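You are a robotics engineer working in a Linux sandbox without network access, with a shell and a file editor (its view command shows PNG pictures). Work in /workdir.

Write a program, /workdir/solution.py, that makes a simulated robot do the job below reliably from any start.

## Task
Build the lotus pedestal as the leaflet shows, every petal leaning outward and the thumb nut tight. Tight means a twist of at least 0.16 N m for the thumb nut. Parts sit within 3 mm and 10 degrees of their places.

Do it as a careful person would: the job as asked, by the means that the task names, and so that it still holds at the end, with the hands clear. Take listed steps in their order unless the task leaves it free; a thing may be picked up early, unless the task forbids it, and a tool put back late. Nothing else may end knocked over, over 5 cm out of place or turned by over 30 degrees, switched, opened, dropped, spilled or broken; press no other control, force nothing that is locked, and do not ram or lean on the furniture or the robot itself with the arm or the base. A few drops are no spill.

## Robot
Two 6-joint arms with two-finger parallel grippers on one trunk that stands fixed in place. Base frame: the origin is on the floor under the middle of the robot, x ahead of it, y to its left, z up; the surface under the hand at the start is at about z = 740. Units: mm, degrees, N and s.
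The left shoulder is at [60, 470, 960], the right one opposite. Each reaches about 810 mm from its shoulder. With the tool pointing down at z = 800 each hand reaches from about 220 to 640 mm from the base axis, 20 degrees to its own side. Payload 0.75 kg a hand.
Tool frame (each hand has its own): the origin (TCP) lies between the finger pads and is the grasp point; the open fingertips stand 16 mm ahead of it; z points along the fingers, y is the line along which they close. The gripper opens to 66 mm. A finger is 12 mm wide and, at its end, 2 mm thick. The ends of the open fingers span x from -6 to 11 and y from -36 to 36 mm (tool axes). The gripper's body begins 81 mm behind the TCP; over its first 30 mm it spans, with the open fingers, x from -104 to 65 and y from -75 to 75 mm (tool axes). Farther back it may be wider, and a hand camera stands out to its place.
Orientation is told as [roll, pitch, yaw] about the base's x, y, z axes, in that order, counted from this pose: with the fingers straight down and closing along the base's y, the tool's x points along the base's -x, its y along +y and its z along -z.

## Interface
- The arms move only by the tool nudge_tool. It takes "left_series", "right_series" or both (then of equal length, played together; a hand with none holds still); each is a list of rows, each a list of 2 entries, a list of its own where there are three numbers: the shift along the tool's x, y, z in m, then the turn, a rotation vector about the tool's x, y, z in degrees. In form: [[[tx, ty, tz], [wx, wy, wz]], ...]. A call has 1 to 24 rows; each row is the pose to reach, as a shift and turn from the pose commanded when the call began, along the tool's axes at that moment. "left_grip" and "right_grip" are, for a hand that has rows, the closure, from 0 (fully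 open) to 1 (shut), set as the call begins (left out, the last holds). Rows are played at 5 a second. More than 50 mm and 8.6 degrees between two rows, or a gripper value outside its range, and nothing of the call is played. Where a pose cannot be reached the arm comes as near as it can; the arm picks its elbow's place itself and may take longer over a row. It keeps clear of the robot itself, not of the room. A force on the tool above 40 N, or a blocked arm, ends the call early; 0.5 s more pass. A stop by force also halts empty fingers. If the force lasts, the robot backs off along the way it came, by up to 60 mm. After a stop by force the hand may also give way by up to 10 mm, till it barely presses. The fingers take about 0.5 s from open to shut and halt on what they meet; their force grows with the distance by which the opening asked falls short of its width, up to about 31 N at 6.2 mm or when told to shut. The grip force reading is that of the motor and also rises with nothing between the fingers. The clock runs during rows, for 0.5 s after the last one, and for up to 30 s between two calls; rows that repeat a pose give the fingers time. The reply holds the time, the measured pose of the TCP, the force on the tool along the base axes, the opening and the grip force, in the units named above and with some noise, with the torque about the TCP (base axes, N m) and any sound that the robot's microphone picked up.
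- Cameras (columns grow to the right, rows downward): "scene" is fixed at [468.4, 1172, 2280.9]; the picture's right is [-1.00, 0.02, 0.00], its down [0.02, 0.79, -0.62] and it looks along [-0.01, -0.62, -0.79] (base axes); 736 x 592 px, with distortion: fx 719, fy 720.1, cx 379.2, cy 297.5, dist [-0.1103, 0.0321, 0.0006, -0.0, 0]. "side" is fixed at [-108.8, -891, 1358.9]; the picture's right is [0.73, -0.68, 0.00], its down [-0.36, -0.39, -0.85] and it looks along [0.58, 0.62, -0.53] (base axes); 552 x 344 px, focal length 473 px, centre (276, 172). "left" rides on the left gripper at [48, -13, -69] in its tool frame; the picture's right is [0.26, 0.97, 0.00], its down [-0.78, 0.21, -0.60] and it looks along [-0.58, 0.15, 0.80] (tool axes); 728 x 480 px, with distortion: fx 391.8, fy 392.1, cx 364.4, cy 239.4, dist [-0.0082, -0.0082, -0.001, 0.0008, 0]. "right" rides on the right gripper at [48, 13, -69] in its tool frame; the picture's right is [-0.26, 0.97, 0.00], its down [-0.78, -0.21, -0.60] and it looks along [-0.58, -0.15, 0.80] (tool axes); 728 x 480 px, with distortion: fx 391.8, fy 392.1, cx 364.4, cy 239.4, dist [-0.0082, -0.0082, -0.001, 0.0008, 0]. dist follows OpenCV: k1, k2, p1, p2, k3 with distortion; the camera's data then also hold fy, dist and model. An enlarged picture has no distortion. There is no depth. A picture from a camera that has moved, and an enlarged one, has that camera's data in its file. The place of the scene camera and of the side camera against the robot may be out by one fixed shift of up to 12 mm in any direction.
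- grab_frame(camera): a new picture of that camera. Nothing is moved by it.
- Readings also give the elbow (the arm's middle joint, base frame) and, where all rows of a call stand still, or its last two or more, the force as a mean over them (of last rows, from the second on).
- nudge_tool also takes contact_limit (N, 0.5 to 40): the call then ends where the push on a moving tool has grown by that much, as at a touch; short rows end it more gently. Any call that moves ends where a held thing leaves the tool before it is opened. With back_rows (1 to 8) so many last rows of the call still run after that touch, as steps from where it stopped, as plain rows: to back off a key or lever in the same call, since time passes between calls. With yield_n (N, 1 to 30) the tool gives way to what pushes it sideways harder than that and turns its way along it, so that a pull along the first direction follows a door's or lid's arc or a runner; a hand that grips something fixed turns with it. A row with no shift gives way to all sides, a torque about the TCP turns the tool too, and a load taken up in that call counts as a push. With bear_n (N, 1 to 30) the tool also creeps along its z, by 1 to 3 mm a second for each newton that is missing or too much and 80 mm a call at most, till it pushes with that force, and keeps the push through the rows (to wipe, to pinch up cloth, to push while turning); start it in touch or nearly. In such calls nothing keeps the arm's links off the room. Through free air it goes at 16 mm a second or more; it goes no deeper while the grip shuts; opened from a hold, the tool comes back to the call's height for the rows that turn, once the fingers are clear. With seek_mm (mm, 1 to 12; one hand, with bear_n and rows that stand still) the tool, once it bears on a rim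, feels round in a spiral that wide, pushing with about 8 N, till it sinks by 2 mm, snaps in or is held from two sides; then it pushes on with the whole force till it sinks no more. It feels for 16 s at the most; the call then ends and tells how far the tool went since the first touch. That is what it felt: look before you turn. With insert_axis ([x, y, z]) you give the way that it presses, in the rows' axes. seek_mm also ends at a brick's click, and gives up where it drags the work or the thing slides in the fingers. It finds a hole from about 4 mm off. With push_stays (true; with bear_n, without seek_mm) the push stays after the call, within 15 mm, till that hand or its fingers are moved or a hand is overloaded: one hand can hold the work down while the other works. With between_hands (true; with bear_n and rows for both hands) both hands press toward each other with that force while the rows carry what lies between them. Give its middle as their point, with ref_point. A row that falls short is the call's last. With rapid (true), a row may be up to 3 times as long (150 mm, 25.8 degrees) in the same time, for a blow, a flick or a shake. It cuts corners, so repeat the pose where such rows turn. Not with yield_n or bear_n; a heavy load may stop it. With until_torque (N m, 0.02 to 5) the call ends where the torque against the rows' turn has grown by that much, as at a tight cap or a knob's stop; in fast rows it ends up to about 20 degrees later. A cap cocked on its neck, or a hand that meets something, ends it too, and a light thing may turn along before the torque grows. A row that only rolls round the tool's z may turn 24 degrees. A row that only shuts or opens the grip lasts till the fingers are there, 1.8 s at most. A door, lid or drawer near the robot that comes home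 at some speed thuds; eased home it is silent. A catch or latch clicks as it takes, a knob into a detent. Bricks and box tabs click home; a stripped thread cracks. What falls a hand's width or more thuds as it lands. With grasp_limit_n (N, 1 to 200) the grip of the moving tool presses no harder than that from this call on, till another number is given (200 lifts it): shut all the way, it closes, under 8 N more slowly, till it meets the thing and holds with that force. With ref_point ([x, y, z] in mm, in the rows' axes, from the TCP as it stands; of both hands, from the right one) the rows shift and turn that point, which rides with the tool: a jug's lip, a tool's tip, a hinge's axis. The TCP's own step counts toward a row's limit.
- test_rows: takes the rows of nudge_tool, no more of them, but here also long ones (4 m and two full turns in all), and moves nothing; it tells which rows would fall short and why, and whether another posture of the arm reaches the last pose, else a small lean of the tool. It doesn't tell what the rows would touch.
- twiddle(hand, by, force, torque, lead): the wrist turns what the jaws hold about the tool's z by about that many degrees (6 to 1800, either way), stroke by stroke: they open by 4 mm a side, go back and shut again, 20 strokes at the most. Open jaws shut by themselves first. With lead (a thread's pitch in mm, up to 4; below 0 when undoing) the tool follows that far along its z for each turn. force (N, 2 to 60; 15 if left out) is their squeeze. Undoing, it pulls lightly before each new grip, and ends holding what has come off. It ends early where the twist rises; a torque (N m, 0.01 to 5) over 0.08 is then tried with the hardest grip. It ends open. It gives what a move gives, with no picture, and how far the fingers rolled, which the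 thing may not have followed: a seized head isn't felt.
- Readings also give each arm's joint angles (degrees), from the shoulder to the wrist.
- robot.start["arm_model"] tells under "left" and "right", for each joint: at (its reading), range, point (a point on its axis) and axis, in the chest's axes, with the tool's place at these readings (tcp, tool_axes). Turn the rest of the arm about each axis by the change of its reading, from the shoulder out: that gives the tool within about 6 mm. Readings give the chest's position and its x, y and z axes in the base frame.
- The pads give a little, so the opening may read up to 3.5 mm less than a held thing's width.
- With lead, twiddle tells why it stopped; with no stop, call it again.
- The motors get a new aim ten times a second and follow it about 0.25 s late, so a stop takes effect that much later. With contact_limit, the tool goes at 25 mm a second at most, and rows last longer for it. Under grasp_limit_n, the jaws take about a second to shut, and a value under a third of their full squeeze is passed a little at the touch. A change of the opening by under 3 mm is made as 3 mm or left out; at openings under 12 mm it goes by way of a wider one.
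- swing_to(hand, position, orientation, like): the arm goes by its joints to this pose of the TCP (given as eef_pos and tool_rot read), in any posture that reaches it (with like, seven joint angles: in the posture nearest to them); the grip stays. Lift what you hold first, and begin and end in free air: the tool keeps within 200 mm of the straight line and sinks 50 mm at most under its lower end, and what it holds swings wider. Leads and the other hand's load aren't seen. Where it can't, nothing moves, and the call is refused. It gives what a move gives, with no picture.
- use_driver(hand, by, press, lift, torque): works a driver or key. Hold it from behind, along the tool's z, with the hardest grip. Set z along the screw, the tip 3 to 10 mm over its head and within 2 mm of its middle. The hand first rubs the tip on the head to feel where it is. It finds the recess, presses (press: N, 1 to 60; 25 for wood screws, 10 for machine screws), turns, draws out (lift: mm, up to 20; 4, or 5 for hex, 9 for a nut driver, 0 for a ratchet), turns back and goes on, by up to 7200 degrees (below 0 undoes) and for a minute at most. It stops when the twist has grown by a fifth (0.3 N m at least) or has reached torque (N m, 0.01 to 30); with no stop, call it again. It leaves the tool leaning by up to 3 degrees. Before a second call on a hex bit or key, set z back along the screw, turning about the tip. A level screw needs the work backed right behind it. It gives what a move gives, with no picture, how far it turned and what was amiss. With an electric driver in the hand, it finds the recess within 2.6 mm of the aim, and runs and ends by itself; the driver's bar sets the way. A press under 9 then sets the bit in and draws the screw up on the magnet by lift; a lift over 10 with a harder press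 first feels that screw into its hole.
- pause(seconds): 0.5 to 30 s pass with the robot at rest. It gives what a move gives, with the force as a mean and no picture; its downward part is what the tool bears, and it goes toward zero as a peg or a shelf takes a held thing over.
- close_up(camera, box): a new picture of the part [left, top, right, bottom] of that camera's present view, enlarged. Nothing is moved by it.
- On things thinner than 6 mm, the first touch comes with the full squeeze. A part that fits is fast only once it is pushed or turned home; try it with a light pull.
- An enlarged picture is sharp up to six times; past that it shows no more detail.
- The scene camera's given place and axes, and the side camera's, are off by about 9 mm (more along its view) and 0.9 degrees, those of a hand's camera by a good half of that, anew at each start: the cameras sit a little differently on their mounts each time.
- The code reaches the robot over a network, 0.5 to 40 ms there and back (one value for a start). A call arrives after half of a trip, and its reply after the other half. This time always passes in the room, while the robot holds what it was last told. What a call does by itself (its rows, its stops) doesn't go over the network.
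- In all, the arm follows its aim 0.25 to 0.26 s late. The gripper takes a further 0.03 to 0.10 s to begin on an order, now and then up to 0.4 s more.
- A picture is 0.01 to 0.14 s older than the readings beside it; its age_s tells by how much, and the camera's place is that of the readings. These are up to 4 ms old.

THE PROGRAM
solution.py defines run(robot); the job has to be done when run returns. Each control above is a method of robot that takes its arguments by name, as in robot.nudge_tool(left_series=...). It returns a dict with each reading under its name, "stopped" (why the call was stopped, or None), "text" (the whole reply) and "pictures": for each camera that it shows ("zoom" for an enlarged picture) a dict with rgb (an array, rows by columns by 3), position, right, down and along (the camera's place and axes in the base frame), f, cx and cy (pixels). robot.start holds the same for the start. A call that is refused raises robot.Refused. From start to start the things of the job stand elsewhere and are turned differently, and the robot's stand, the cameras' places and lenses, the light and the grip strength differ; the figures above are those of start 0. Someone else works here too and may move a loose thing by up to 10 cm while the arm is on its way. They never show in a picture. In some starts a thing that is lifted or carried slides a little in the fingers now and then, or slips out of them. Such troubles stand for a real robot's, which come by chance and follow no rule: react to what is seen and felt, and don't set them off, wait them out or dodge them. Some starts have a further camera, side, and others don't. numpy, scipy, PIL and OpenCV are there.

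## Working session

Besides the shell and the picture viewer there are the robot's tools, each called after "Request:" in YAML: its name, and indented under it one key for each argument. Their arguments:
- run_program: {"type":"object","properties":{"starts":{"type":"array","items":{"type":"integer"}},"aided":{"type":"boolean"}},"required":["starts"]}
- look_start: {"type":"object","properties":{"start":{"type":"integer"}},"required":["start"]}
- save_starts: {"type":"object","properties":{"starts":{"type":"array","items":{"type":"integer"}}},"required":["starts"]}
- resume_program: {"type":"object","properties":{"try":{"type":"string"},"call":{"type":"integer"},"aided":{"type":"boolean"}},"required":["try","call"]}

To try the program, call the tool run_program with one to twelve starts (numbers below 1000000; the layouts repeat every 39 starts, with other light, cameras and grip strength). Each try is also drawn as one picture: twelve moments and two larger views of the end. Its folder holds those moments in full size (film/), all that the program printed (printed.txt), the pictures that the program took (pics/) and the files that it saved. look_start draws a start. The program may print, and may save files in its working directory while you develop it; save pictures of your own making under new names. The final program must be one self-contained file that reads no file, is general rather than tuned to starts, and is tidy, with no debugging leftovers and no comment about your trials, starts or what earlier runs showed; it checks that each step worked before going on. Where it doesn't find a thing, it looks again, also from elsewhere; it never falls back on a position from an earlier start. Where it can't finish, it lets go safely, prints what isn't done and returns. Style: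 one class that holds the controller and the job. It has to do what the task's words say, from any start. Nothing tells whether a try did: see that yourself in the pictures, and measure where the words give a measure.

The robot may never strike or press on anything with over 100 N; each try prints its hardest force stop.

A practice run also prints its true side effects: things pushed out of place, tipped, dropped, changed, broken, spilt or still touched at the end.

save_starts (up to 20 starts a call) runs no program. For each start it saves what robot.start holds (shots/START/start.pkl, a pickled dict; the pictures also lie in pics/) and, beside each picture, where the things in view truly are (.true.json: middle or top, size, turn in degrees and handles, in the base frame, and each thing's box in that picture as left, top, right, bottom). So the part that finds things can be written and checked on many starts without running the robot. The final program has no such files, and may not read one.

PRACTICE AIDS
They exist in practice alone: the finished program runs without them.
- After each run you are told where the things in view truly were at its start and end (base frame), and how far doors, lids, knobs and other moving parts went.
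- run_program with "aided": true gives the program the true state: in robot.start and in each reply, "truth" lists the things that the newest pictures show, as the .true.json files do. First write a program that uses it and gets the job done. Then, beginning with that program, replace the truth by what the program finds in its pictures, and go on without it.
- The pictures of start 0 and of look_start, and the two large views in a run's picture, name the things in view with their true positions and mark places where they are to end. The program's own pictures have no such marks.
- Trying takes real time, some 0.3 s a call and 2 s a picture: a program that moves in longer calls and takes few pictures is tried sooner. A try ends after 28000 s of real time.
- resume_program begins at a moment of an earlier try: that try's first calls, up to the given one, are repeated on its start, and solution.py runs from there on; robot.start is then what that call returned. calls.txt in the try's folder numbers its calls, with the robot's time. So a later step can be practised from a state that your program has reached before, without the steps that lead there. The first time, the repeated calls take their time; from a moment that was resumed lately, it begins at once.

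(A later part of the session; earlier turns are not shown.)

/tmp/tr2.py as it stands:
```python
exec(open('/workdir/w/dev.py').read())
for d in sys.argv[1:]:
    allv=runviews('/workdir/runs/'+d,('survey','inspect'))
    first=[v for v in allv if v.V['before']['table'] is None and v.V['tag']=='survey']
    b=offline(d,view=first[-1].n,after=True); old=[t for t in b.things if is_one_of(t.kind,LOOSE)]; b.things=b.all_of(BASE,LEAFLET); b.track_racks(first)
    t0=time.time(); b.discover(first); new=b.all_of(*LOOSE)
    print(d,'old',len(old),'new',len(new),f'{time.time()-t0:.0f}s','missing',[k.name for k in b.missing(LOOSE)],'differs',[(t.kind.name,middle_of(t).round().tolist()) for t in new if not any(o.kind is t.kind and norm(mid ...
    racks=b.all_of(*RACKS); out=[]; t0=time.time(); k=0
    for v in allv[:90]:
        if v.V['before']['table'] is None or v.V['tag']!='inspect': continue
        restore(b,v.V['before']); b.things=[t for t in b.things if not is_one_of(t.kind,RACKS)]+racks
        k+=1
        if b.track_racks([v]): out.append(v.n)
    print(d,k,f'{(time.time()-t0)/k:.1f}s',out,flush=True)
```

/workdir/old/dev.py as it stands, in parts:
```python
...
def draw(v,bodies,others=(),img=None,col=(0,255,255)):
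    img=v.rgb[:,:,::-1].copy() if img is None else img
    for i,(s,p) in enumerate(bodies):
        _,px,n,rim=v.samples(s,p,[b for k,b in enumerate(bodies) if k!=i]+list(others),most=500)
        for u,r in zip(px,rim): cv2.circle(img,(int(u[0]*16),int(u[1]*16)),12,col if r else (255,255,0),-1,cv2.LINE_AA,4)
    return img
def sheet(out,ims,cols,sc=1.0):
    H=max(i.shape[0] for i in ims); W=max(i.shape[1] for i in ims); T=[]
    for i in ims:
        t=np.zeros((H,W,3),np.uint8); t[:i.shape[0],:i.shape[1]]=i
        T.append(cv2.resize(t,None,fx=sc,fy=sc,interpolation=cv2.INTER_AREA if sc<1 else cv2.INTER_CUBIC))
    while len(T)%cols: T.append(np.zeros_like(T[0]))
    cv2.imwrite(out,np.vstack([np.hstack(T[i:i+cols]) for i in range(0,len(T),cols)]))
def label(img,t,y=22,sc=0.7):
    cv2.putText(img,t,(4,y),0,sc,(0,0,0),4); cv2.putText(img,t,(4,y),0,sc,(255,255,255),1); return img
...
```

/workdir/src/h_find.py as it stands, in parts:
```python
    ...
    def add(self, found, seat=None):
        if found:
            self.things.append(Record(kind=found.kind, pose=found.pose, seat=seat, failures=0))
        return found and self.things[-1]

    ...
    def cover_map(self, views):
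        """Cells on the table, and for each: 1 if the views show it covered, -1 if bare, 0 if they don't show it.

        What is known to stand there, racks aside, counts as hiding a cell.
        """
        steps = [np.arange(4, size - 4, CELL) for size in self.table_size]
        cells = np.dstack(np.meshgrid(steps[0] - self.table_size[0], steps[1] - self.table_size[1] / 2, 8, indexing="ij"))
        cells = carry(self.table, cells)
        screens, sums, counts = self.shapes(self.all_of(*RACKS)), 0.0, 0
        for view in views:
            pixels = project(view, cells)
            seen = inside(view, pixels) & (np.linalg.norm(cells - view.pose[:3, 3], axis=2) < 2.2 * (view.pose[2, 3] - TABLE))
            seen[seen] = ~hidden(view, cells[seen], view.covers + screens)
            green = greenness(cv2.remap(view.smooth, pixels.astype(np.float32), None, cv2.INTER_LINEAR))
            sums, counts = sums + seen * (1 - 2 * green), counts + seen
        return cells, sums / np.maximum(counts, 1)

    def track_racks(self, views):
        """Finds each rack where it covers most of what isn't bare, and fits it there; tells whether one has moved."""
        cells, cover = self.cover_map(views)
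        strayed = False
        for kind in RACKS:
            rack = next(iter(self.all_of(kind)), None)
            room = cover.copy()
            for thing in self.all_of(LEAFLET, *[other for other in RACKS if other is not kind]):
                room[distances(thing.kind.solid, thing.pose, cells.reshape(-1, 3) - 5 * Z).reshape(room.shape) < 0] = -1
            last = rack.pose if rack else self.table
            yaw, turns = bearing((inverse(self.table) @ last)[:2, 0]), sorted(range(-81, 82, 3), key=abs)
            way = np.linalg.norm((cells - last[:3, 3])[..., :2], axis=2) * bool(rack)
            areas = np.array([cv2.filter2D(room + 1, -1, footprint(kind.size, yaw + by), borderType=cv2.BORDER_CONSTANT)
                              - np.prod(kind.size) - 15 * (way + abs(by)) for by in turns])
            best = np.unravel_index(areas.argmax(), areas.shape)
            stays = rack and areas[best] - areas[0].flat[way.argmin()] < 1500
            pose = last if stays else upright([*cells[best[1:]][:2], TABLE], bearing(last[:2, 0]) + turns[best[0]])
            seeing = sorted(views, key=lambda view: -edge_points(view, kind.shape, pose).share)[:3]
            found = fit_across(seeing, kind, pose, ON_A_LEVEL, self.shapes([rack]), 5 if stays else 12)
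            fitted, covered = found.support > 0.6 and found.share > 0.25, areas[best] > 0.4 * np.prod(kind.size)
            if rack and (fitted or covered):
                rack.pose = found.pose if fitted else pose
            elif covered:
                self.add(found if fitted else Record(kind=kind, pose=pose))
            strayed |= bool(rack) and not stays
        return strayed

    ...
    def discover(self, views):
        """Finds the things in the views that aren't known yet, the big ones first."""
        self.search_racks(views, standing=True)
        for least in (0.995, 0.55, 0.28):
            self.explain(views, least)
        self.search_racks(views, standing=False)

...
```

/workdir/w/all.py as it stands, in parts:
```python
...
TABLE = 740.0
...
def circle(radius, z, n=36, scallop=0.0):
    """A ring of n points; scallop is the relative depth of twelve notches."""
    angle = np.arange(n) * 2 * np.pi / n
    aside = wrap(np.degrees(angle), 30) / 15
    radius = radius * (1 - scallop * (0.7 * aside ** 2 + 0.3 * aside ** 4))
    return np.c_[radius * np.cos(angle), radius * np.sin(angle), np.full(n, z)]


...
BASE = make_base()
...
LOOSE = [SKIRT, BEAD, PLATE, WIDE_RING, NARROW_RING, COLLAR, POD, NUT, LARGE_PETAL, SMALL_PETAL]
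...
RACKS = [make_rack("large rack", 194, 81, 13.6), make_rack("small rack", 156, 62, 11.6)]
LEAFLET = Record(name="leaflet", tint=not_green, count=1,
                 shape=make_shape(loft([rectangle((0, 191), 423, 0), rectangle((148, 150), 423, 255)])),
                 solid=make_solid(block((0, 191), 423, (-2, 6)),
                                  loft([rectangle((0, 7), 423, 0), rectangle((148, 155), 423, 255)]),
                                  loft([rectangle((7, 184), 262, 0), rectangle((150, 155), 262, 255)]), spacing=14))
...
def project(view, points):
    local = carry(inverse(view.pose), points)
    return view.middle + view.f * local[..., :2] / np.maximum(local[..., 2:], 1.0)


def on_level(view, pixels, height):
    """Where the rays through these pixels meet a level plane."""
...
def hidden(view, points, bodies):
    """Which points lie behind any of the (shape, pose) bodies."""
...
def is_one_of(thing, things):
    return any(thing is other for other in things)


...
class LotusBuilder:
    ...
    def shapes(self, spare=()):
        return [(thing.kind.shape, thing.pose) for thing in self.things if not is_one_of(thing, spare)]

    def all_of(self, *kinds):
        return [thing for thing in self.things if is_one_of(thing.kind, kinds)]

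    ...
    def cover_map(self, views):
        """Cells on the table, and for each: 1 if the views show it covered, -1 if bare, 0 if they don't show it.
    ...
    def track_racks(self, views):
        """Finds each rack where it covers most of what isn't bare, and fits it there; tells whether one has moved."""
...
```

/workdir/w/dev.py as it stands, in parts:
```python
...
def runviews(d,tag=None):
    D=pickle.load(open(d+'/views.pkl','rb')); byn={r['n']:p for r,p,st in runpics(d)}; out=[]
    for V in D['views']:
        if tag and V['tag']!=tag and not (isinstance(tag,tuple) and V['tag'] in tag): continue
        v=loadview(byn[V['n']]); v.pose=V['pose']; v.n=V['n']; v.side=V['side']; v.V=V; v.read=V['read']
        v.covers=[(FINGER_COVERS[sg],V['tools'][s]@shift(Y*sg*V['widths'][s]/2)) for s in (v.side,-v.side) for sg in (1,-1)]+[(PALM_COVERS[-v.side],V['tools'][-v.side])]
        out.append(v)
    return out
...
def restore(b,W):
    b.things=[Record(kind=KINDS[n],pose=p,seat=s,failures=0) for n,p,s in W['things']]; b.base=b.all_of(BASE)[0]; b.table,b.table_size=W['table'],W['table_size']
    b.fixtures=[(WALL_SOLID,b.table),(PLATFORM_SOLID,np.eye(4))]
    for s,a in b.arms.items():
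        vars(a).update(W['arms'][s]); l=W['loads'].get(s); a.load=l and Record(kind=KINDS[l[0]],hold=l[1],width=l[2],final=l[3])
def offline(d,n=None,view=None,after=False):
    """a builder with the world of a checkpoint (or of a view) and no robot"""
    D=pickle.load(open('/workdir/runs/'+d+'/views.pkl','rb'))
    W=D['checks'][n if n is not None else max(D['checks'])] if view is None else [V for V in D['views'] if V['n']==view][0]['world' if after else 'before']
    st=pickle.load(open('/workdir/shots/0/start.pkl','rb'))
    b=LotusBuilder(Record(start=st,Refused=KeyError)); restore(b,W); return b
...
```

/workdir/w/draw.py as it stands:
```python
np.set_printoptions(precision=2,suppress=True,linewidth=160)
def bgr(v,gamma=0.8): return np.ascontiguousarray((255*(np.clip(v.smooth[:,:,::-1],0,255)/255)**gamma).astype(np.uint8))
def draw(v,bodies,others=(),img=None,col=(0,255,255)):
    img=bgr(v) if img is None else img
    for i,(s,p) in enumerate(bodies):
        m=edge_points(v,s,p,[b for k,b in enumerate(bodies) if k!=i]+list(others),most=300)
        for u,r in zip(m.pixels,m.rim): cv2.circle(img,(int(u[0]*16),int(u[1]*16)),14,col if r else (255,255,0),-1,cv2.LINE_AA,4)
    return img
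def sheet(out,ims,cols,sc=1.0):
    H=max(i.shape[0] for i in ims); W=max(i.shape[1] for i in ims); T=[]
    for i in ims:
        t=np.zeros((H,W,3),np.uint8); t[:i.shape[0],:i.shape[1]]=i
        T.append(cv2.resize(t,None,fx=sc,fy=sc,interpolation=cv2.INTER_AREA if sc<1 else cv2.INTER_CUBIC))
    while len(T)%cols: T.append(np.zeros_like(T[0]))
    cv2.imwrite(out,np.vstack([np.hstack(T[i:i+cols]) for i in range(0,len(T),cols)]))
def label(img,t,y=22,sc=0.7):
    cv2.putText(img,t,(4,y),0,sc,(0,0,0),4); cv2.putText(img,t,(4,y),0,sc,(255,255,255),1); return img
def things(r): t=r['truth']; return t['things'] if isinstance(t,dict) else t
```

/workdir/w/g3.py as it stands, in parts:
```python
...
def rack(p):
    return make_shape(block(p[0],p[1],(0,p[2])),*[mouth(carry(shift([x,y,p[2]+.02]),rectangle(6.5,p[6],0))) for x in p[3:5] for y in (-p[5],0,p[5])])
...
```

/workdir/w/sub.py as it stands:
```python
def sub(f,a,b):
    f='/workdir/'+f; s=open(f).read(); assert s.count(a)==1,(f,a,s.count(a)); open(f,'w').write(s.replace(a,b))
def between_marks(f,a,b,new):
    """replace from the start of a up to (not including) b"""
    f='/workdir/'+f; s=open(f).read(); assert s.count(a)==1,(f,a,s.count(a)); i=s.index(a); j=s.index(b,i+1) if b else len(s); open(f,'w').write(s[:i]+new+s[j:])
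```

```bash
cd /workdir && cat src/c_parts.py
```

```text
# ---------------------------------------------------------------- the parts

def redness(colours):
    return np.clip((colours[..., 0] / (colours[..., 1] + 4) - 1.15) / 0.25, 0, 1)


def warmth(colours):
    """Pale wood and brass: warmer than the green table, yet not red."""
    red, green, blue = np.moveaxis(colours + 4, -1, 0)
    return (np.clip((red / green - 0.93) / 0.08, 0, 1) * np.clip((1.9 - red / green) / 0.3, 0, 1)
            * np.clip((red / blue - 0.95) / 0.15, 0, 1))


def not_green(colours):
    return np.clip(((colours[..., 0] + 4) / (colours[..., 1] + 4) - 0.9) / 0.1, 0, 1)


def drabness(colours):
    """Dark wood: neither green nor of a strong hue, or too dark to tell."""
    hueless = np.clip((1.75 - (colours[..., 0] + 4) / (colours[..., 2] + 4)) / 0.25, 0, 1)
    return np.maximum(not_green(colours) * hueless, np.clip((42 - colours[..., 1]) / 12, 0, 1))


def greenness(colours):
    return (1 - not_green(colours)) * np.clip(((colours[..., 1] + 4) / (colours[..., 2] + 4) - 1.0) / 0.04, 0, 1)


def prism(radius, low, high):
    return loft([circle(radius, low, 12), circle(radius, high, 12)])


def make_base():
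    post = loft([hexagon(16, 26), hexagon(16, 183), hexagon(8, 191.5)])
    foot = loft([hexagon(149, 0), hexagon(149, 10.5), hexagon(124.4, 10.5), hexagon(124.4, 26)])
    stud = loft([circle(3, 191.5, 12), circle(3, 208, 12), circle(2, 209, 12)])
    return Record(name="base", shape=make_shape(foot, post, stud), tint=not_green, count=1, period=60,
                  solid=make_solid(loft([hexagon(149, 0), hexagon(149, 10.5), hexagon(124.4, 26)]), post,
                                   prism(3, 191, 209)))


def make_round(name, side, tint, mesh, hull, grip, band, period=0):
    """hull lists (radius, top) steps from the bottom up.

    grip is its width and the fingertips' height from above. band is the same from below, and how far off its
    axis: a part too wide for the jaws is taken by its wall.
    """
    lows = [0] + [top for _, top in hull]
    return Record(name=name, side=side, tint=tint, shape=make_shape(*mesh, crease=62), count=1, period=period,
                  solid=make_solid(*[prism(radius, low, top) for (radius, top), low in zip(hull, lows)]),
                  radius=max(radius for radius, _ in hull), height=lows[-1], grip=grip, band=band)


def make_ring(name, side, tint, radius, hub, height, slot_radius, slot_width, slot_yaw):
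    """A petal ring; its x is toward a flat of its bore, and a slot's x points outward."""
    slots = [turn(Z * (slot_yaw + 60 * k)) @ shift([slot_radius, 0, 14]) for k in range(6)]
    body = loft([circle(radius - 6, 0), circle(radius, 5), circle(radius, 14), circle(hub, 14),
                 circle(hub, height), hexagon(16.6, height, 36), hexagon(16.6, 0, 36)], closed=True)
    mouths = [mouth(carry(slot, rectangle(6.5, slot_width, 0.02))) for slot in slots]
    band = (2 * radius, 12, 0) if radius < 32 else (radius - 6, 6.5, radius / 2 + 3)
    ring = make_round(name, side, tint, [body, *mouths], [(radius, 14), (hub, height)], (2 * hub, 17), band, 60)
    ring.slots = slots
    return ring


def make_petal(name, side, tint, ring, lean, length, tenon, offset, half_widths, keel, risks):
    """Its origin is under its shoulder, z is along its tenon and it leans toward x.

    In the blade's frame z runs to the tip, x out of the back, and the origin is where it is widest.
    risks tells, for each skew of the jaws across its rims, how likely they are to squeeze it out.
    """
    stations = np.array([-0.02, 0.1, 0.2, 0.31, 0.42, 0.54, 0.66, 0.78, 0.89, 1.0]) * length
    depths = 1.2 + keel * np.array([0.12, 0.62, 0.82, 0.95, 1.0, 0.96, 0.82, 0.6, 0.32, 0.0])
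    blade = shift(Z * 4.3) @ turn(Y * lean) @ shift([offset, 0, stations[4]])
    rings = []
    for z, width, depth in zip(stations - stations[4], half_widths, depths):
        hollow, flank = 0.35 * (depth - 1.2) - 1.2, depth - 0.2 * (depth - 1.2)
        rings.append(carry(blade, [[-1.2, width, z], [hollow, 0, z], [-1.2, -width, z], [1.2, -width, z],
                                   [flank, -width / 2, z], [depth, 0, z], [flank, width / 2, z], [1.2, width, z]]))
    shoulder = block(8.2, tenon + 5, (0, 4.3))
    peg = loft([rectangle(3.4, tenon - 2.4, -10.5), rectangle(5.8, tenon, -8.1), rectangle(5.8, tenon, 0)])
    return Record(name=name, side=side, tint=tint, count=6, ring=ring, lean=lean, blade=blade, risks=risks,
                  outline=(stations - stations[4], half_widths), keel=1.2 + keel, thickness=2.4 + 0.65 * keel,
                  shape=make_shape(loft(rings), shoulder, peg),
                  solid=make_solid(loft(rings), shoulder, peg, spacing=5))


def make_rack(name, width, pitch, slot_width):
    """A plank with slots, in which petals stand leaning toward the robot."""
    slots = [upright([x, y, 17.5], 180) for x in (-22.2, 47.8) for y in (-pitch, 0, pitch)]
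    plank = block(124, width, (0, 17.5))
    mouths = [mouth(carry(slot, rectangle(6.5, slot_width, 0.02))) for slot in slots]
    return Record(name=name, tint=warmth, count=1, slots=slots, size=(124, width), height=17.5, shape=make_shape(plank, *mouths),
                  solid=make_solid(plank, spacing=12))


BASE = make_base()
SKIRT = make_round("petal skirt", 1, redness, [turned_part(
    [(55.8, 0, 0.11), (55.8, 4, 0.11), (42, 15, 0.11), (28, 19, 0.11), (24, 19), (24, 30), (9.6, 30), (9.6, 0)], 72)],
    [(56, 9), (48, 19), (24, 30)], (48, 21), (47, 5, 31), 30)
BEAD = make_round("ribbed bead", 1, drabness, [turned_part(
    [(18, 0), (25, 4.6), (26.7, 11), (25, 17.4), (18, 22), (9.6, 22), (9.6, 0)])], [(27, 22)],
    (53, 6.5), (53, 15.5, 0))
PLATE = make_round("flower plate", -1, warmth, [turned_part(
    [(35, 0, 0.14), (45, 4, 0.14), (45, 6, 0.14), (20, 6), (20, 17), (9.6, 17), (9.6, 0)], 72)],
    [(45, 6), (20, 17)], (40, 8.5), (36, 6, 25.5), 30)
WIDE_RING = make_ring("wide petal ring", -1, redness, 46, 17, 28, 36, 13.6, 0)
NARROW_RING = make_ring("narrow petal ring", 1, warmth, 30, 14, 26, 23, 11.6, 30)
COLLAR = make_round("stamen collar", -1, warmth, [turned_part(
    [(14.1, 0), (16.9, 2.1), (16.9, 10.9), (16.4, 11.4), (13, 12), (9.6, 12), (9.6, 0)])], [(17, 12)],
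    (33.8, 3), (33.8, 9, 0))
POD = make_round("seed pod", -1, redness, [turned_part(
    [(16.8, 0), (22.5, 8), (26.8, 16), (28.2, 24), (29, 30.8), (28, 32), (9.6, 32), (9.6, 0)])],
    [(23, 9), (29, 32)], (58, 22), (58, 29.5, 0))
NUT = make_round("thumb nut", -1, warmth, [turned_part(
    [(8.9, 0), (8.9, 4), (12.5, 4), (14.2, 5.9), (14.2, 13.8), (13.3, 16), (3.4, 16), (3.4, 0)])],
    [(9, 4), (14, 16)], (28, 6), (28, 11.5, 0))
LARGE_PETAL = make_petal("large petal", 1, redness, WIDE_RING, 32.5, 65.2, 13.0, 3.05,
                         [9.2, 18.1, 23.1, 26.1, 27.3, 26.7, 23.4, 16.8, 8.5, 0.6], 6.2,
                         {0: 0.0, 15: 0.2, 30: 0.5, 45: 1.4, 57: 2.6})
SMALL_PETAL = make_petal("small petal", -1, warmth, NARROW_RING, 29.5, 53.0, 10.9, 3.2,
                         [6.8, 12.0, 15.1, 17.0, 17.9, 17.4, 15.3, 11.1, 5.6, 0.5], 4.2,
                         {0: 0.0, 15: 0.5, 30: 0.3, 45: 2.6})
LOOSE = [SKIRT, BEAD, PLATE, WIDE_RING, NARROW_RING, COLLAR, POD, NUT, LARGE_PETAL, SMALL_PETAL]
STACK = [SKIRT, BEAD, PLATE, WIDE_RING, NARROW_RING, COLLAR, POD, NUT]
LEVELS = dict(zip([kind.name for kind in STACK], np.cumsum([26] + [kind.height for kind in STACK])))
POST_TOP, TENON = 209.0, 10.5
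PETALS = [LARGE_PETAL, SMALL_PETAL]
STEPS = [SKIRT, BEAD, PLATE, WIDE_RING, LARGE_PETAL, NARROW_RING, COLLAR, SMALL_PETAL, POD, NUT]
RACKS = [make_rack("large rack", 194, 81, 13.6), make_rack("small rack", 156, 62, 11.6)]
LEAFLET = Record(name="leaflet", tint=not_green, count=1,
                 shape=make_shape(loft([rectangle((0, 191), 423, 0), rectangle((148, 150), 423, 255)])),
                 solid=make_solid(block((0, 191), 423, (-2, 6)),
                                  loft([rectangle((0, 7), 423, 0), rectangle((148, 155), 423, 255)]),
                                  loft([rectangle((7, 184), 262, 0), rectangle((150, 155), 262, 255)]), spacing=14))
WALL_SOLID = make_solid(block((0, 300), 2400, (-200, 900)), spacing=600)
PLATFORM_SOLID = make_solid(block((-300, 177), 1220, (700, 864)), spacing=40)


def make_finger(sign, margin=0.0):
    """The finger on the side of sign * y, with its tip's inner face at y = 0."""
    sections = [(-78, -17, 19, 7.5, 26.5), (-50, -26, 31, 6.8, 25.5), (-35, -20.5, 22, 5.3, 22), (16, -1.5, 9.3, 0, 1.8)]
    return loft([rectangle((x0 - margin, x1 + margin), (sign * (y0 - margin), sign * (y1 + margin)),
                           z + margin * (z > 0)) for z, x0, x1, y0, y1 in sections])


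def placed(pose, mesh):
    return carry(pose, mesh[0]), mesh[1]


def camera_mount(side):
    return frame([48, -13 * side, -68.5], [-0.577, 0.154 * side, 0.802], [0.258 * side, 0.966, 0])


def make_palm(side):
    """The rail, the wrist, the bracket, and the cameras on both sides."""
    return [block((-18, 22), 150, (-99, -77)), block((-26, 24), 52, (-215, -99)), block((-64, -26), 30, (-130, -105)),
            placed(shift([-82.3, 0, -106]) @ turn(Y * 25), block(42, 42, (-23, 0))),
            placed(camera_mount(side), block(18, 18, (-24, -4)))]


FINGER_COVERS = {sign: make_shape(make_finger(sign, 1.2)) for sign in (1, -1)}
FINGER_SOLIDS = {sign: make_solid(make_finger(sign), spacing=5) for sign in (1, -1)}
PALM_COVERS = {side: make_shape(*make_palm(side)) for side in (1, -1)}
PALM_SOLIDS = {side: make_solid(*make_palm(side), spacing=12) for side in (1, -1)}
FOREARM_SOLID = make_solid(block(64, 70, (-30, 330)), spacing=25)


# ---------------------------------------------------------------- grasps
# A grasp's hold is the part's pose in the tool's frame. Only in a final grasp can a part be built in.

TIP = np.array([3.9, 0.0, 16.0])
STAND_OFF = 48.0
PATIENCE, TIME_LIMIT = 20, 6000.0
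STROKE = 155.0
TIGHT = 0.25


def hub_hold(width_and_height, azimuth, tilt, flip=0):
    """A round part held from that azimuth, the tool leaning toward it by tilt; beyond 90 degrees, from below."""
    tool = frame([0, 0, 0], -heading(azimuth, 90 - tilt), heading(azimuth, -tilt)) @ turn(Z * flip)
    sine = np.sin(np.radians(tilt))
    tip = Z * (width_and_height[1] + 5.4 * sine * np.sign(90 - tilt)) - heading(azimuth) * 4.5 * sine
    return inverse(shift(tip - tool[:3, :3] @ TIP) @ tool)


def rim_width(kind, skew):
    """How wide a petal is for fingertips that close across it at that skew."""
    along = np.linspace(kind.outline[0][0], kind.outline[0][-1], 60)
    rim = np.c_[along - 1, np.interp(along, *kind.outline)]
    across, aside = rim @ heading(90 - skew)[:2], rim @ heading(-skew)[:2]
    across_too, aside_too = rim * [1, -1] @ heading(90 - skew)[:2], rim * [1, -1] @ heading(-skew)[:2]
    return across[np.abs(aside) < 7].max() - across_too[np.abs(aside_too) < 7].min()


def rim_hold(kind, skew, tilt, flip, depth, from_back):
    """A petal held by its two rims from its inner side or its back, the fingertips that deep beyond them."""
    tool = turn(X * skew) @ frame([0, 0, 0], X, -Z) @ turn(Y * tilt) @ turn(Z * flip)
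    corner = TIP + X * 5.4 * np.clip(tool[0, 0] / 0.35, -1, 1)
    lowest = tool[0, :3] @ (TIP - corner) + 5.4 * abs(tool[0, 0])
    tool = shift(np.array([depth - lowest, 0, 1]) - tool[:3, :3] @ corner) @ tool
    return inverse(kind.blade @ turn(Z * 180 * from_back) @ tool)


def face_hold(kind, swing, flip):
    """A petal held by its two faces from its tip's side, the tool swung aside in the blade's plane."""
    tool = turn(X * swing) @ frame([0, 0, 0], -Z, Y) @ turn(Z * flip)
    pinch = np.array([kind.keel - kind.thickness / 2, 0, -3])
    return inverse(kind.blade @ shift(pinch - tool[:3, :3] @ TIP) @ tool)


def hub_grasps(kind, tilt, flip):
    """The nut is held on the tool's own axis, about which it will be turned."""
    centring = shift(-X * TIP[0] * (kind is NUT and tilt == 0))
    return [Record(hold=centring @ hub_hold(kind.grip, azimuth, tilt, flip), width=kind.grip[0], spare=7, forces=(200,),
                   least=kind.grip[0] - 5.5, risk=0.0, style=(tilt, flip), cost=0.0, final=True)
            for azimuth in range(0, 360, 10)]


def upturned_grasps(kind):
    """For a round part that lies upside down."""
    width, _, aside = kind.band
    return [Record(hold=shift(Y * aside * sign) @ hub_hold(kind.band, azimuth, tilt, flip), width=width,
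                   spare=4 if aside else 7, forces=(200,), least=width - 12, risk=0.0, style=(tilt, flip),
                   cost=(180 - tilt) / 40, final=False)
            for tilt in (180, 160, 140)[:1 if aside else 3] for flip in (0, 180) for sign in (1, -1)[:2 if aside else 1]
            for azimuth in range(0, 360, 30)]


def rim_grasps(kind, from_back):
    """The more the rims lie askew to the jaws, the more lightly they are gripped."""
    widths = {skew * sign: rim_width(kind, skew) for skew in kind.risks for sign in (1, -1)}
    depths = (3.6, 2.2) if from_back else (kind.keel - 0.8, 3.8)
    return [Record(hold=rim_hold(kind, skew, tilt, flip, depth, from_back), width=width, spare=spare,
                   forces=(8, 18) if kind.risks[abs(skew)] < 0.45 else (9,), least=0.65 * width,
                   risk=kind.risks[abs(skew)], style=(skew, tilt, flip), final=False,
                   cost=kind.risks[abs(skew)] + (tilt / 50) ** 2 + 0.4 * extra + 0.5 * (spare < 5))
            for skew, width in widths.items() for flip in (0, 180)
            for tilt in (0, 15, -15, 27, -27, 36, -36, 43, -43, 48, -48)
            for extra, depth in enumerate(depths) for spare in (6, 3.5)]


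def face_grasps(kind, swings=(0, 12, -12, 24, -24)):
    return [Record(hold=face_hold(kind, swing, flip), width=kind.thickness, spare=9, forces=(200,),
                   least=0.4 * kind.thickness, risk=0.0, style=(swing, flip), final=abs(swing) < 40,
                   cost=min(abs(swing) / 30, 1.5) ** 2)
            for swing in swings for flip in (0, 180)]


def final_grasps(kind):
    if is_one_of(kind, PETALS):
        return face_grasps(kind)
    return [grasp for tilt in (0, 25) for flip in (0, 180) for grasp in hub_grasps(kind, tilt, flip)[::3]]
```

```bash
cd /workdir && cat > /tmp/tr4.py <<'E'
exec(open('/workdir/w/dev.py').read())
ims=[]
for a in sys.argv[1:]:
    d,ns=a.split(':'); ns=[int(x) for x in ns.split(',')]
    allv=runviews('/workdir/runs/'+d,('survey','inspect'))
    first=[v for v in allv if v.V['before']['table'] is None and v.V['tag']=='survey']
    b=offline(d,view=first[-1].n,after=True); b.things=b.all_of(BASE,LEAFLET); b.track_racks(first)
    racks=b.all_of(*RACKS)
    for v in allv:
        if v.n not in ns: continue
        restore(b,v.V['before']); b.things=[t for t in b.things if not is_one_of(t.kind,RACKS)]+racks
        cells,cover=b.cover_map([v]); im=draw(v,b.shapes()); px=project(v,cells)
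        for p,c in zip(px[np.abs(cover)>0.01],cover[np.abs(cover)>0.01]): cv2.circle(im,(int(p[0]),int(p[1])),2,(0,0,255) if c>0 else (255,0,0),-1)
        ims.append(label(im,f'{d} {v.n}'))
sheet('/tmp/m.png',ims,3,0.7)
E
rm -f /tmp/m.png; python3 /tmp/tr4.py 028_start1:100,181,695 028_start7:310,392,540 028_start8:98 028_start24:243,402
```

```text
(no output)
```

View /tmp/m.png

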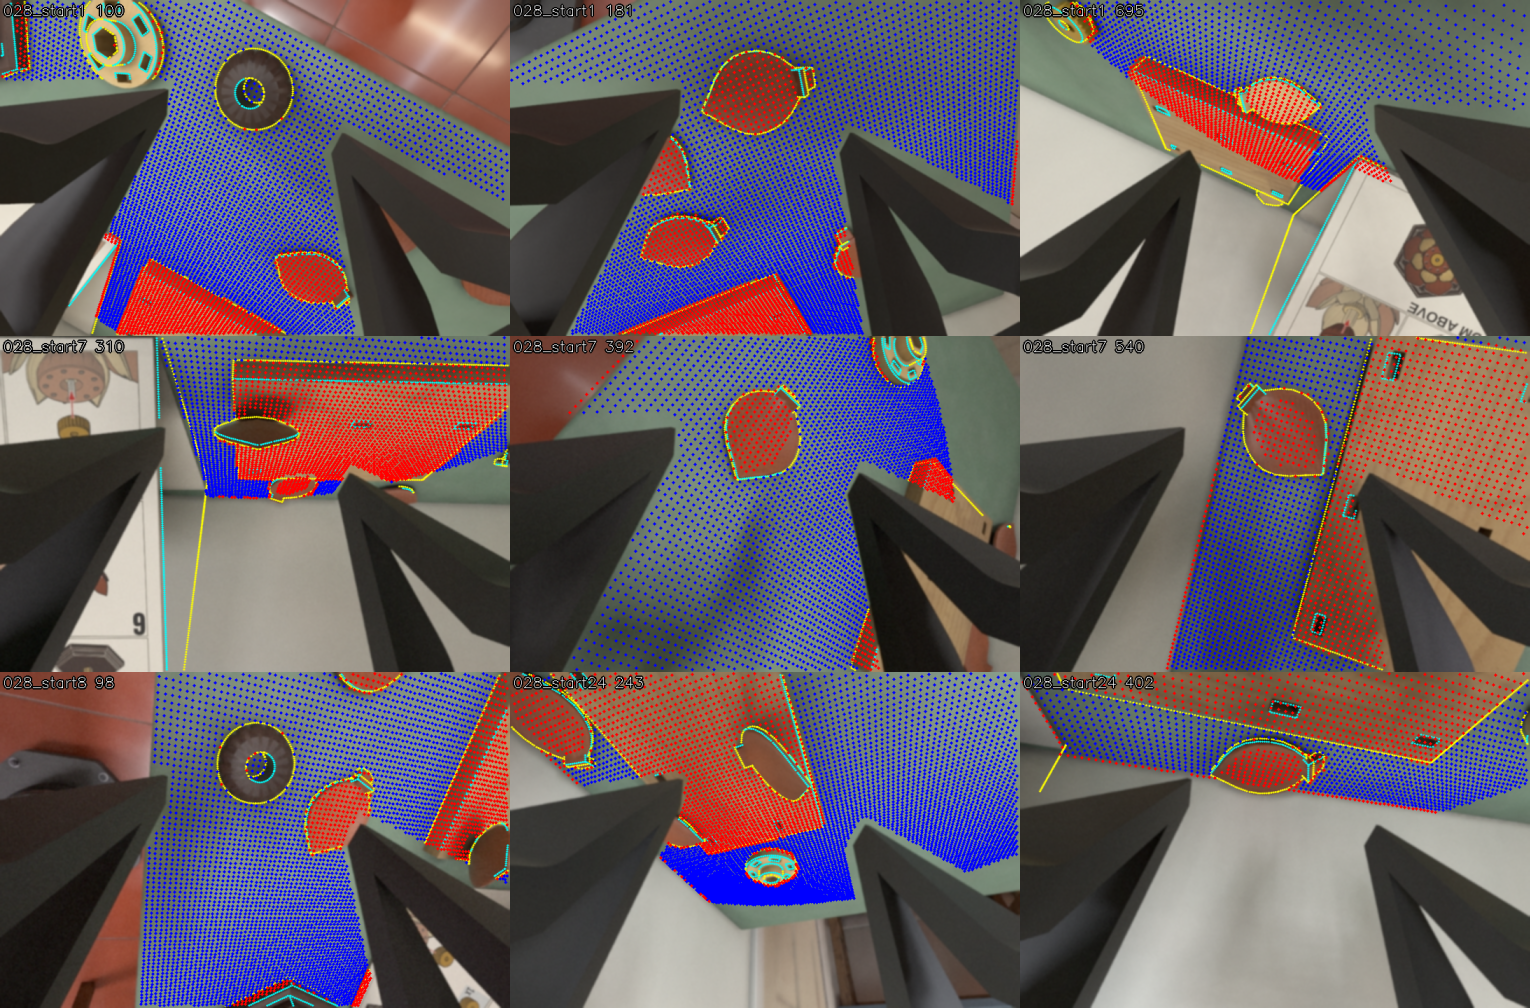

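```bash
cd /workdir && python3 - <<'E'
exec(open('w/sub.py').read())
sub('src/h_find.py','''            seen[seen] = ~hidden(view, cells[seen], view.covers + screens)''','''            seen[seen] = ~hidden(view, on_level(view, pixels[seen], TABLE - 1), view.covers + screens)''')
s=open('/tmp/tr2.py').read()
s=s.replace("t0=time.time(); b.discover(first); new=b.all_of(*LOOSE)","").replace("    print(d,'old'","    0 and print(d,'old'").replace("[t for t in b.things if is_one_of(t.kind,LOOSE)]","0")
open('/tmp/tr5.py','w').write(s)
E
(timeout 570 python3 /tmp/tr5.py 028_start19 028_start23 028_start1 028_start7 028_start8 028_start10 > /tmp/o1.txt 2>&1 &) ; timeout 560 python3 /tmp/tr5.py 028_start13 028_start18 028_start20 028_start22 028_start24 028_start25 > /tmp/o2.txt 2>&1; sleep 10; cat /tmp/o1.txt /tmp/o2.txt
```

```text
028_start19 62 0.6s [350, 352, 355, 358, 360, 363, 365, 368, 370, 377, 379, 386, 441, 443, 450, 452, 455, 457, 466, 468, 477, 479, 482, 484, 487, 489, 492, 494, 497, 499, 502, 504, 507, 509, 512, 514, 517, 519, 522, 524, 527, 529, 532, 534, 537, 539, 542, 544, 547, 549, 552, 554]
028_start23 18 0.7s [282, 292, 320, 322, 379, 394]
028_start1 44 0.7s [100, 181, 369, 781, 859]
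028_start7 51 0.6s [310, 333, 335, 390, 392, 403, 405, 416, 418, 429, 431, 442, 444, 486, 540, 559, 572, 574, 619, 640, 665, 934, 1082]
028_start8 30 0.6s [98, 951]
028_start10 41 0.7s [178]
028_start13 32 0.7s []
028_start18 27 0.6s []
028_start20 46 0.7s [495, 700]
028_start22 44 0.7s [479, 860]
028_start24 62 0.5s [243, 318, 402, 856]
028_start25 67 0.6s [99, 1124, 1190]
```

```bash
cd /workdir && rm -f /tmp/m.png; grep -n "def hidden" -A22 src/d_vision.py; grep -n "def on_level" -A6 src/d_vision.py; grep -n "def footprint" -B3 -A10 src/*.py; sed -i 's/ims.append(label(im,f.{d} {v.n}.))/old=[r.pose.copy() for r in racks]; DBG.clear(); b.track_racks([v]); print(d,v.n,DBG); ims.append(label(im,f"{d} {v.n}"))/' /tmp/tr4.py; sed -i '1a DBG=[]\nsrc=open("/workdir/w/all.py").read().replace("            pose = last if stays","            DBG.append((kind.name[:5],round(areas[best]),round(areas[0].flat[way.argmin()]),round(way[best[1:]]),turns[best[0]]))\\n            pose = last if stays"); exec(src); KINDS={k.name:k for k in [BASE,LEAFLET,*RACKS,*LOOSE]}' /tmp/tr4.py; python3 /tmp/tr4.py 028_start1:100,181 028_start7:310,392,540 028_start8:98 028_start24:243,402
```

```text
35:def hidden(view, points, bodies):
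36-    """Which points lie behind any of the (shape, pose) bodies."""
37-    eye = view.pose[:3, 3]
38-    rays = (points - eye).astype(np.float32)
39-    limit = 1 + 0.35 / np.linalg.norm(rays, axis=1)[:, None]
40-    covered = np.zeros(len(points), bool)
41-    pixels = project(view, points)
42-    for shape, pose in bodies:
43-        corners = carry(pose, shape.points)
44-        flat = project(view, corners)
45-        near = ~covered & ((pixels >= flat.min(0)) & (pixels <= flat.max(0))).all(1)
46-        if not near.any():
47-            continue
48-        faces = shape.faces[shape.normals @ carry(inverse(pose), eye) > shape.levels]
49-        a, b, c = (corners - eye)[faces.T].transpose(0, 2, 1)
50-        duals = cross(b, c), cross(c, a), cross(a, b)
51-        volume = np.minimum((duals[0] * a).sum(0), -1e-9)
52-        u, v, w = (rays[near] @ (dual / volume).astype(np.float32) for dual in duals)
53-        covered[near] = ((np.minimum(np.minimum(u, v), w) >= 0) & (u + v + w > limit[near])).any(1)
54-    return covered
55-
56-
57-def edge_points(view, shape, pose, others=(), most=260):
22:def on_level(view, pixels, height):
23-    """Where the rays through these pixels meet a level plane."""
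24-    pixels = np.asarray(pixels, float)
25-    rays = np.concatenate([(pixels - view.middle) / view.f, np.ones_like(pixels[..., :1])], -1)
26-    rays = rays @ view.pose[:3, :3].T
27-    eye = view.pose[:3, 3]
28-    return eye + rays * (height - eye[2]) / np.minimum(rays[..., 2:], -1e-3)
src/d_vision.py-307-    return found if found and found.support > 0.6 and found.share > 0.25 else None
src/d_vision.py-308-
src/d_vision.py-309-
src/d_vision.py:310:def footprint(size, yaw):
src/d_vision.py-311-    """A rectangle of that size, turned by yaw, on a square of map cells."""
src/d_vision.py-312-    steps = np.arange(-30, 31) * CELL
src/d_vision.py-313-    local = np.dstack(np.meshgrid(steps, steps, indexing="ij")) @ about_z(yaw)[:2, :2]
src/d_vision.py-314-    return np.clip((np.array(size) / 2 - np.abs(local)).min(2) / CELL + 0.5, 0, 1) * CELL ** 2
src/d_vision.py-315-
src/d_vision.py-316-
src/d_vision.py-317-def outline_of_table(views):
src/d_vision.py-318-    """The ranges of x and y that the green top covers, along its own sides, and its yaw."""
src/d_vision.py-319-    cells = np.dstack([*np.meshgrid(np.arange(150, 900, 3.0), np.arange(-900, 900, 3.0)), np.full((600, 250), TABLE)])
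src/d_vision.py-320-    green = np.zeros(cells.shape[:2], np.uint8)
028_start1 100 [('large', 11324, 10025, 10, 0), ('small', -17, -17, 1, 0)]
028_start1 181 [('large', 10293, 8501, 15, 0), ('small', -17, -17, 1, 0)]
028_start7 310 [('large', 22075, 21997, 17, 0), ('small', -33, -33, 2, 0)]
028_start7 392 [('large', 2063, 1534, 12, 0), ('small', -33, -33, 2, 0)]
028_start7 540 [('large', 11495, 11495, 1, 0), ('small', -33, -33, 2, 0)]
028_start8 98 [('large', 7372, 5820, 11, 0), ('small', -17, -17, 2, 0)]
028_start24 243 [('large', 18134, 16606, 16, 3), ('small', -24, -24, 2, 0)]
028_start24 402 [('large', 7065, 5092, 14, 0), ('small', -24, -24, 2, 0)]
```

```bash
cd /workdir && python3 - <<'E'
exec(open('w/sub.py').read())
sub('src/h_find.py','''            if rack and (fitted or covered):
                rack.pose = found.pose if fitted else pose
            elif covered:
                self.add(found if fitted else Record(kind=kind, pose=pose))
            strayed |= bool(rack) and not stays
''','''            gone = rack and not stays and (way[best[1:]] > 25 or abs(turns[best[0]]) > 9)
            if rack and (fitted or gone and covered):
                rack.pose = found.pose if fitted else pose
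            elif covered and not rack:
                self.add(found if fitted else Record(kind=kind, pose=pose))
            strayed |= bool(gone)
''')
E
(timeout 570 python3 /tmp/tr5.py 028_start19 028_start23 028_start1 028_start7 028_start8 028_start10 > /tmp/o1.txt 2>&1 &) ; timeout 560 python3 /tmp/tr5.py 028_start13 028_start18 028_start20 028_start22 028_start24 028_start25 > /tmp/o2.txt 2>&1; sleep 10; cat /tmp/o1.txt /tmp/o2.txt
```

```text
028_start19 62 0.6s [350, 352, 355, 358, 360, 363, 365, 368, 370, 377, 379, 386, 441, 443, 450, 452, 455, 457, 466, 468, 477, 479, 482, 484, 487, 489, 492, 494, 497, 499, 502, 504, 507, 509, 512, 514, 517, 519, 522, 524, 527, 529, 532, 534, 537, 539, 542, 544, 547, 549, 552, 554]
028_start23 18 0.6s [282, 320, 322, 379, 394]
028_start1 44 0.7s []
028_start7 51 0.6s [310, 333, 335, 390, 392, 403, 405, 416, 418, 429, 431, 442, 444, 486, 540, 559, 572, 574, 619, 640, 665, 934, 1082]
028_start8 30 0.6s []
028_start10 41 0.6s []
028_start13 32 0.7s []
028_start18 27 0.6s []
028_start20 46 0.6s []
028_start22 44 0.7s []
028_start24 62 0.6s []
028_start25 67 0.6s []
```

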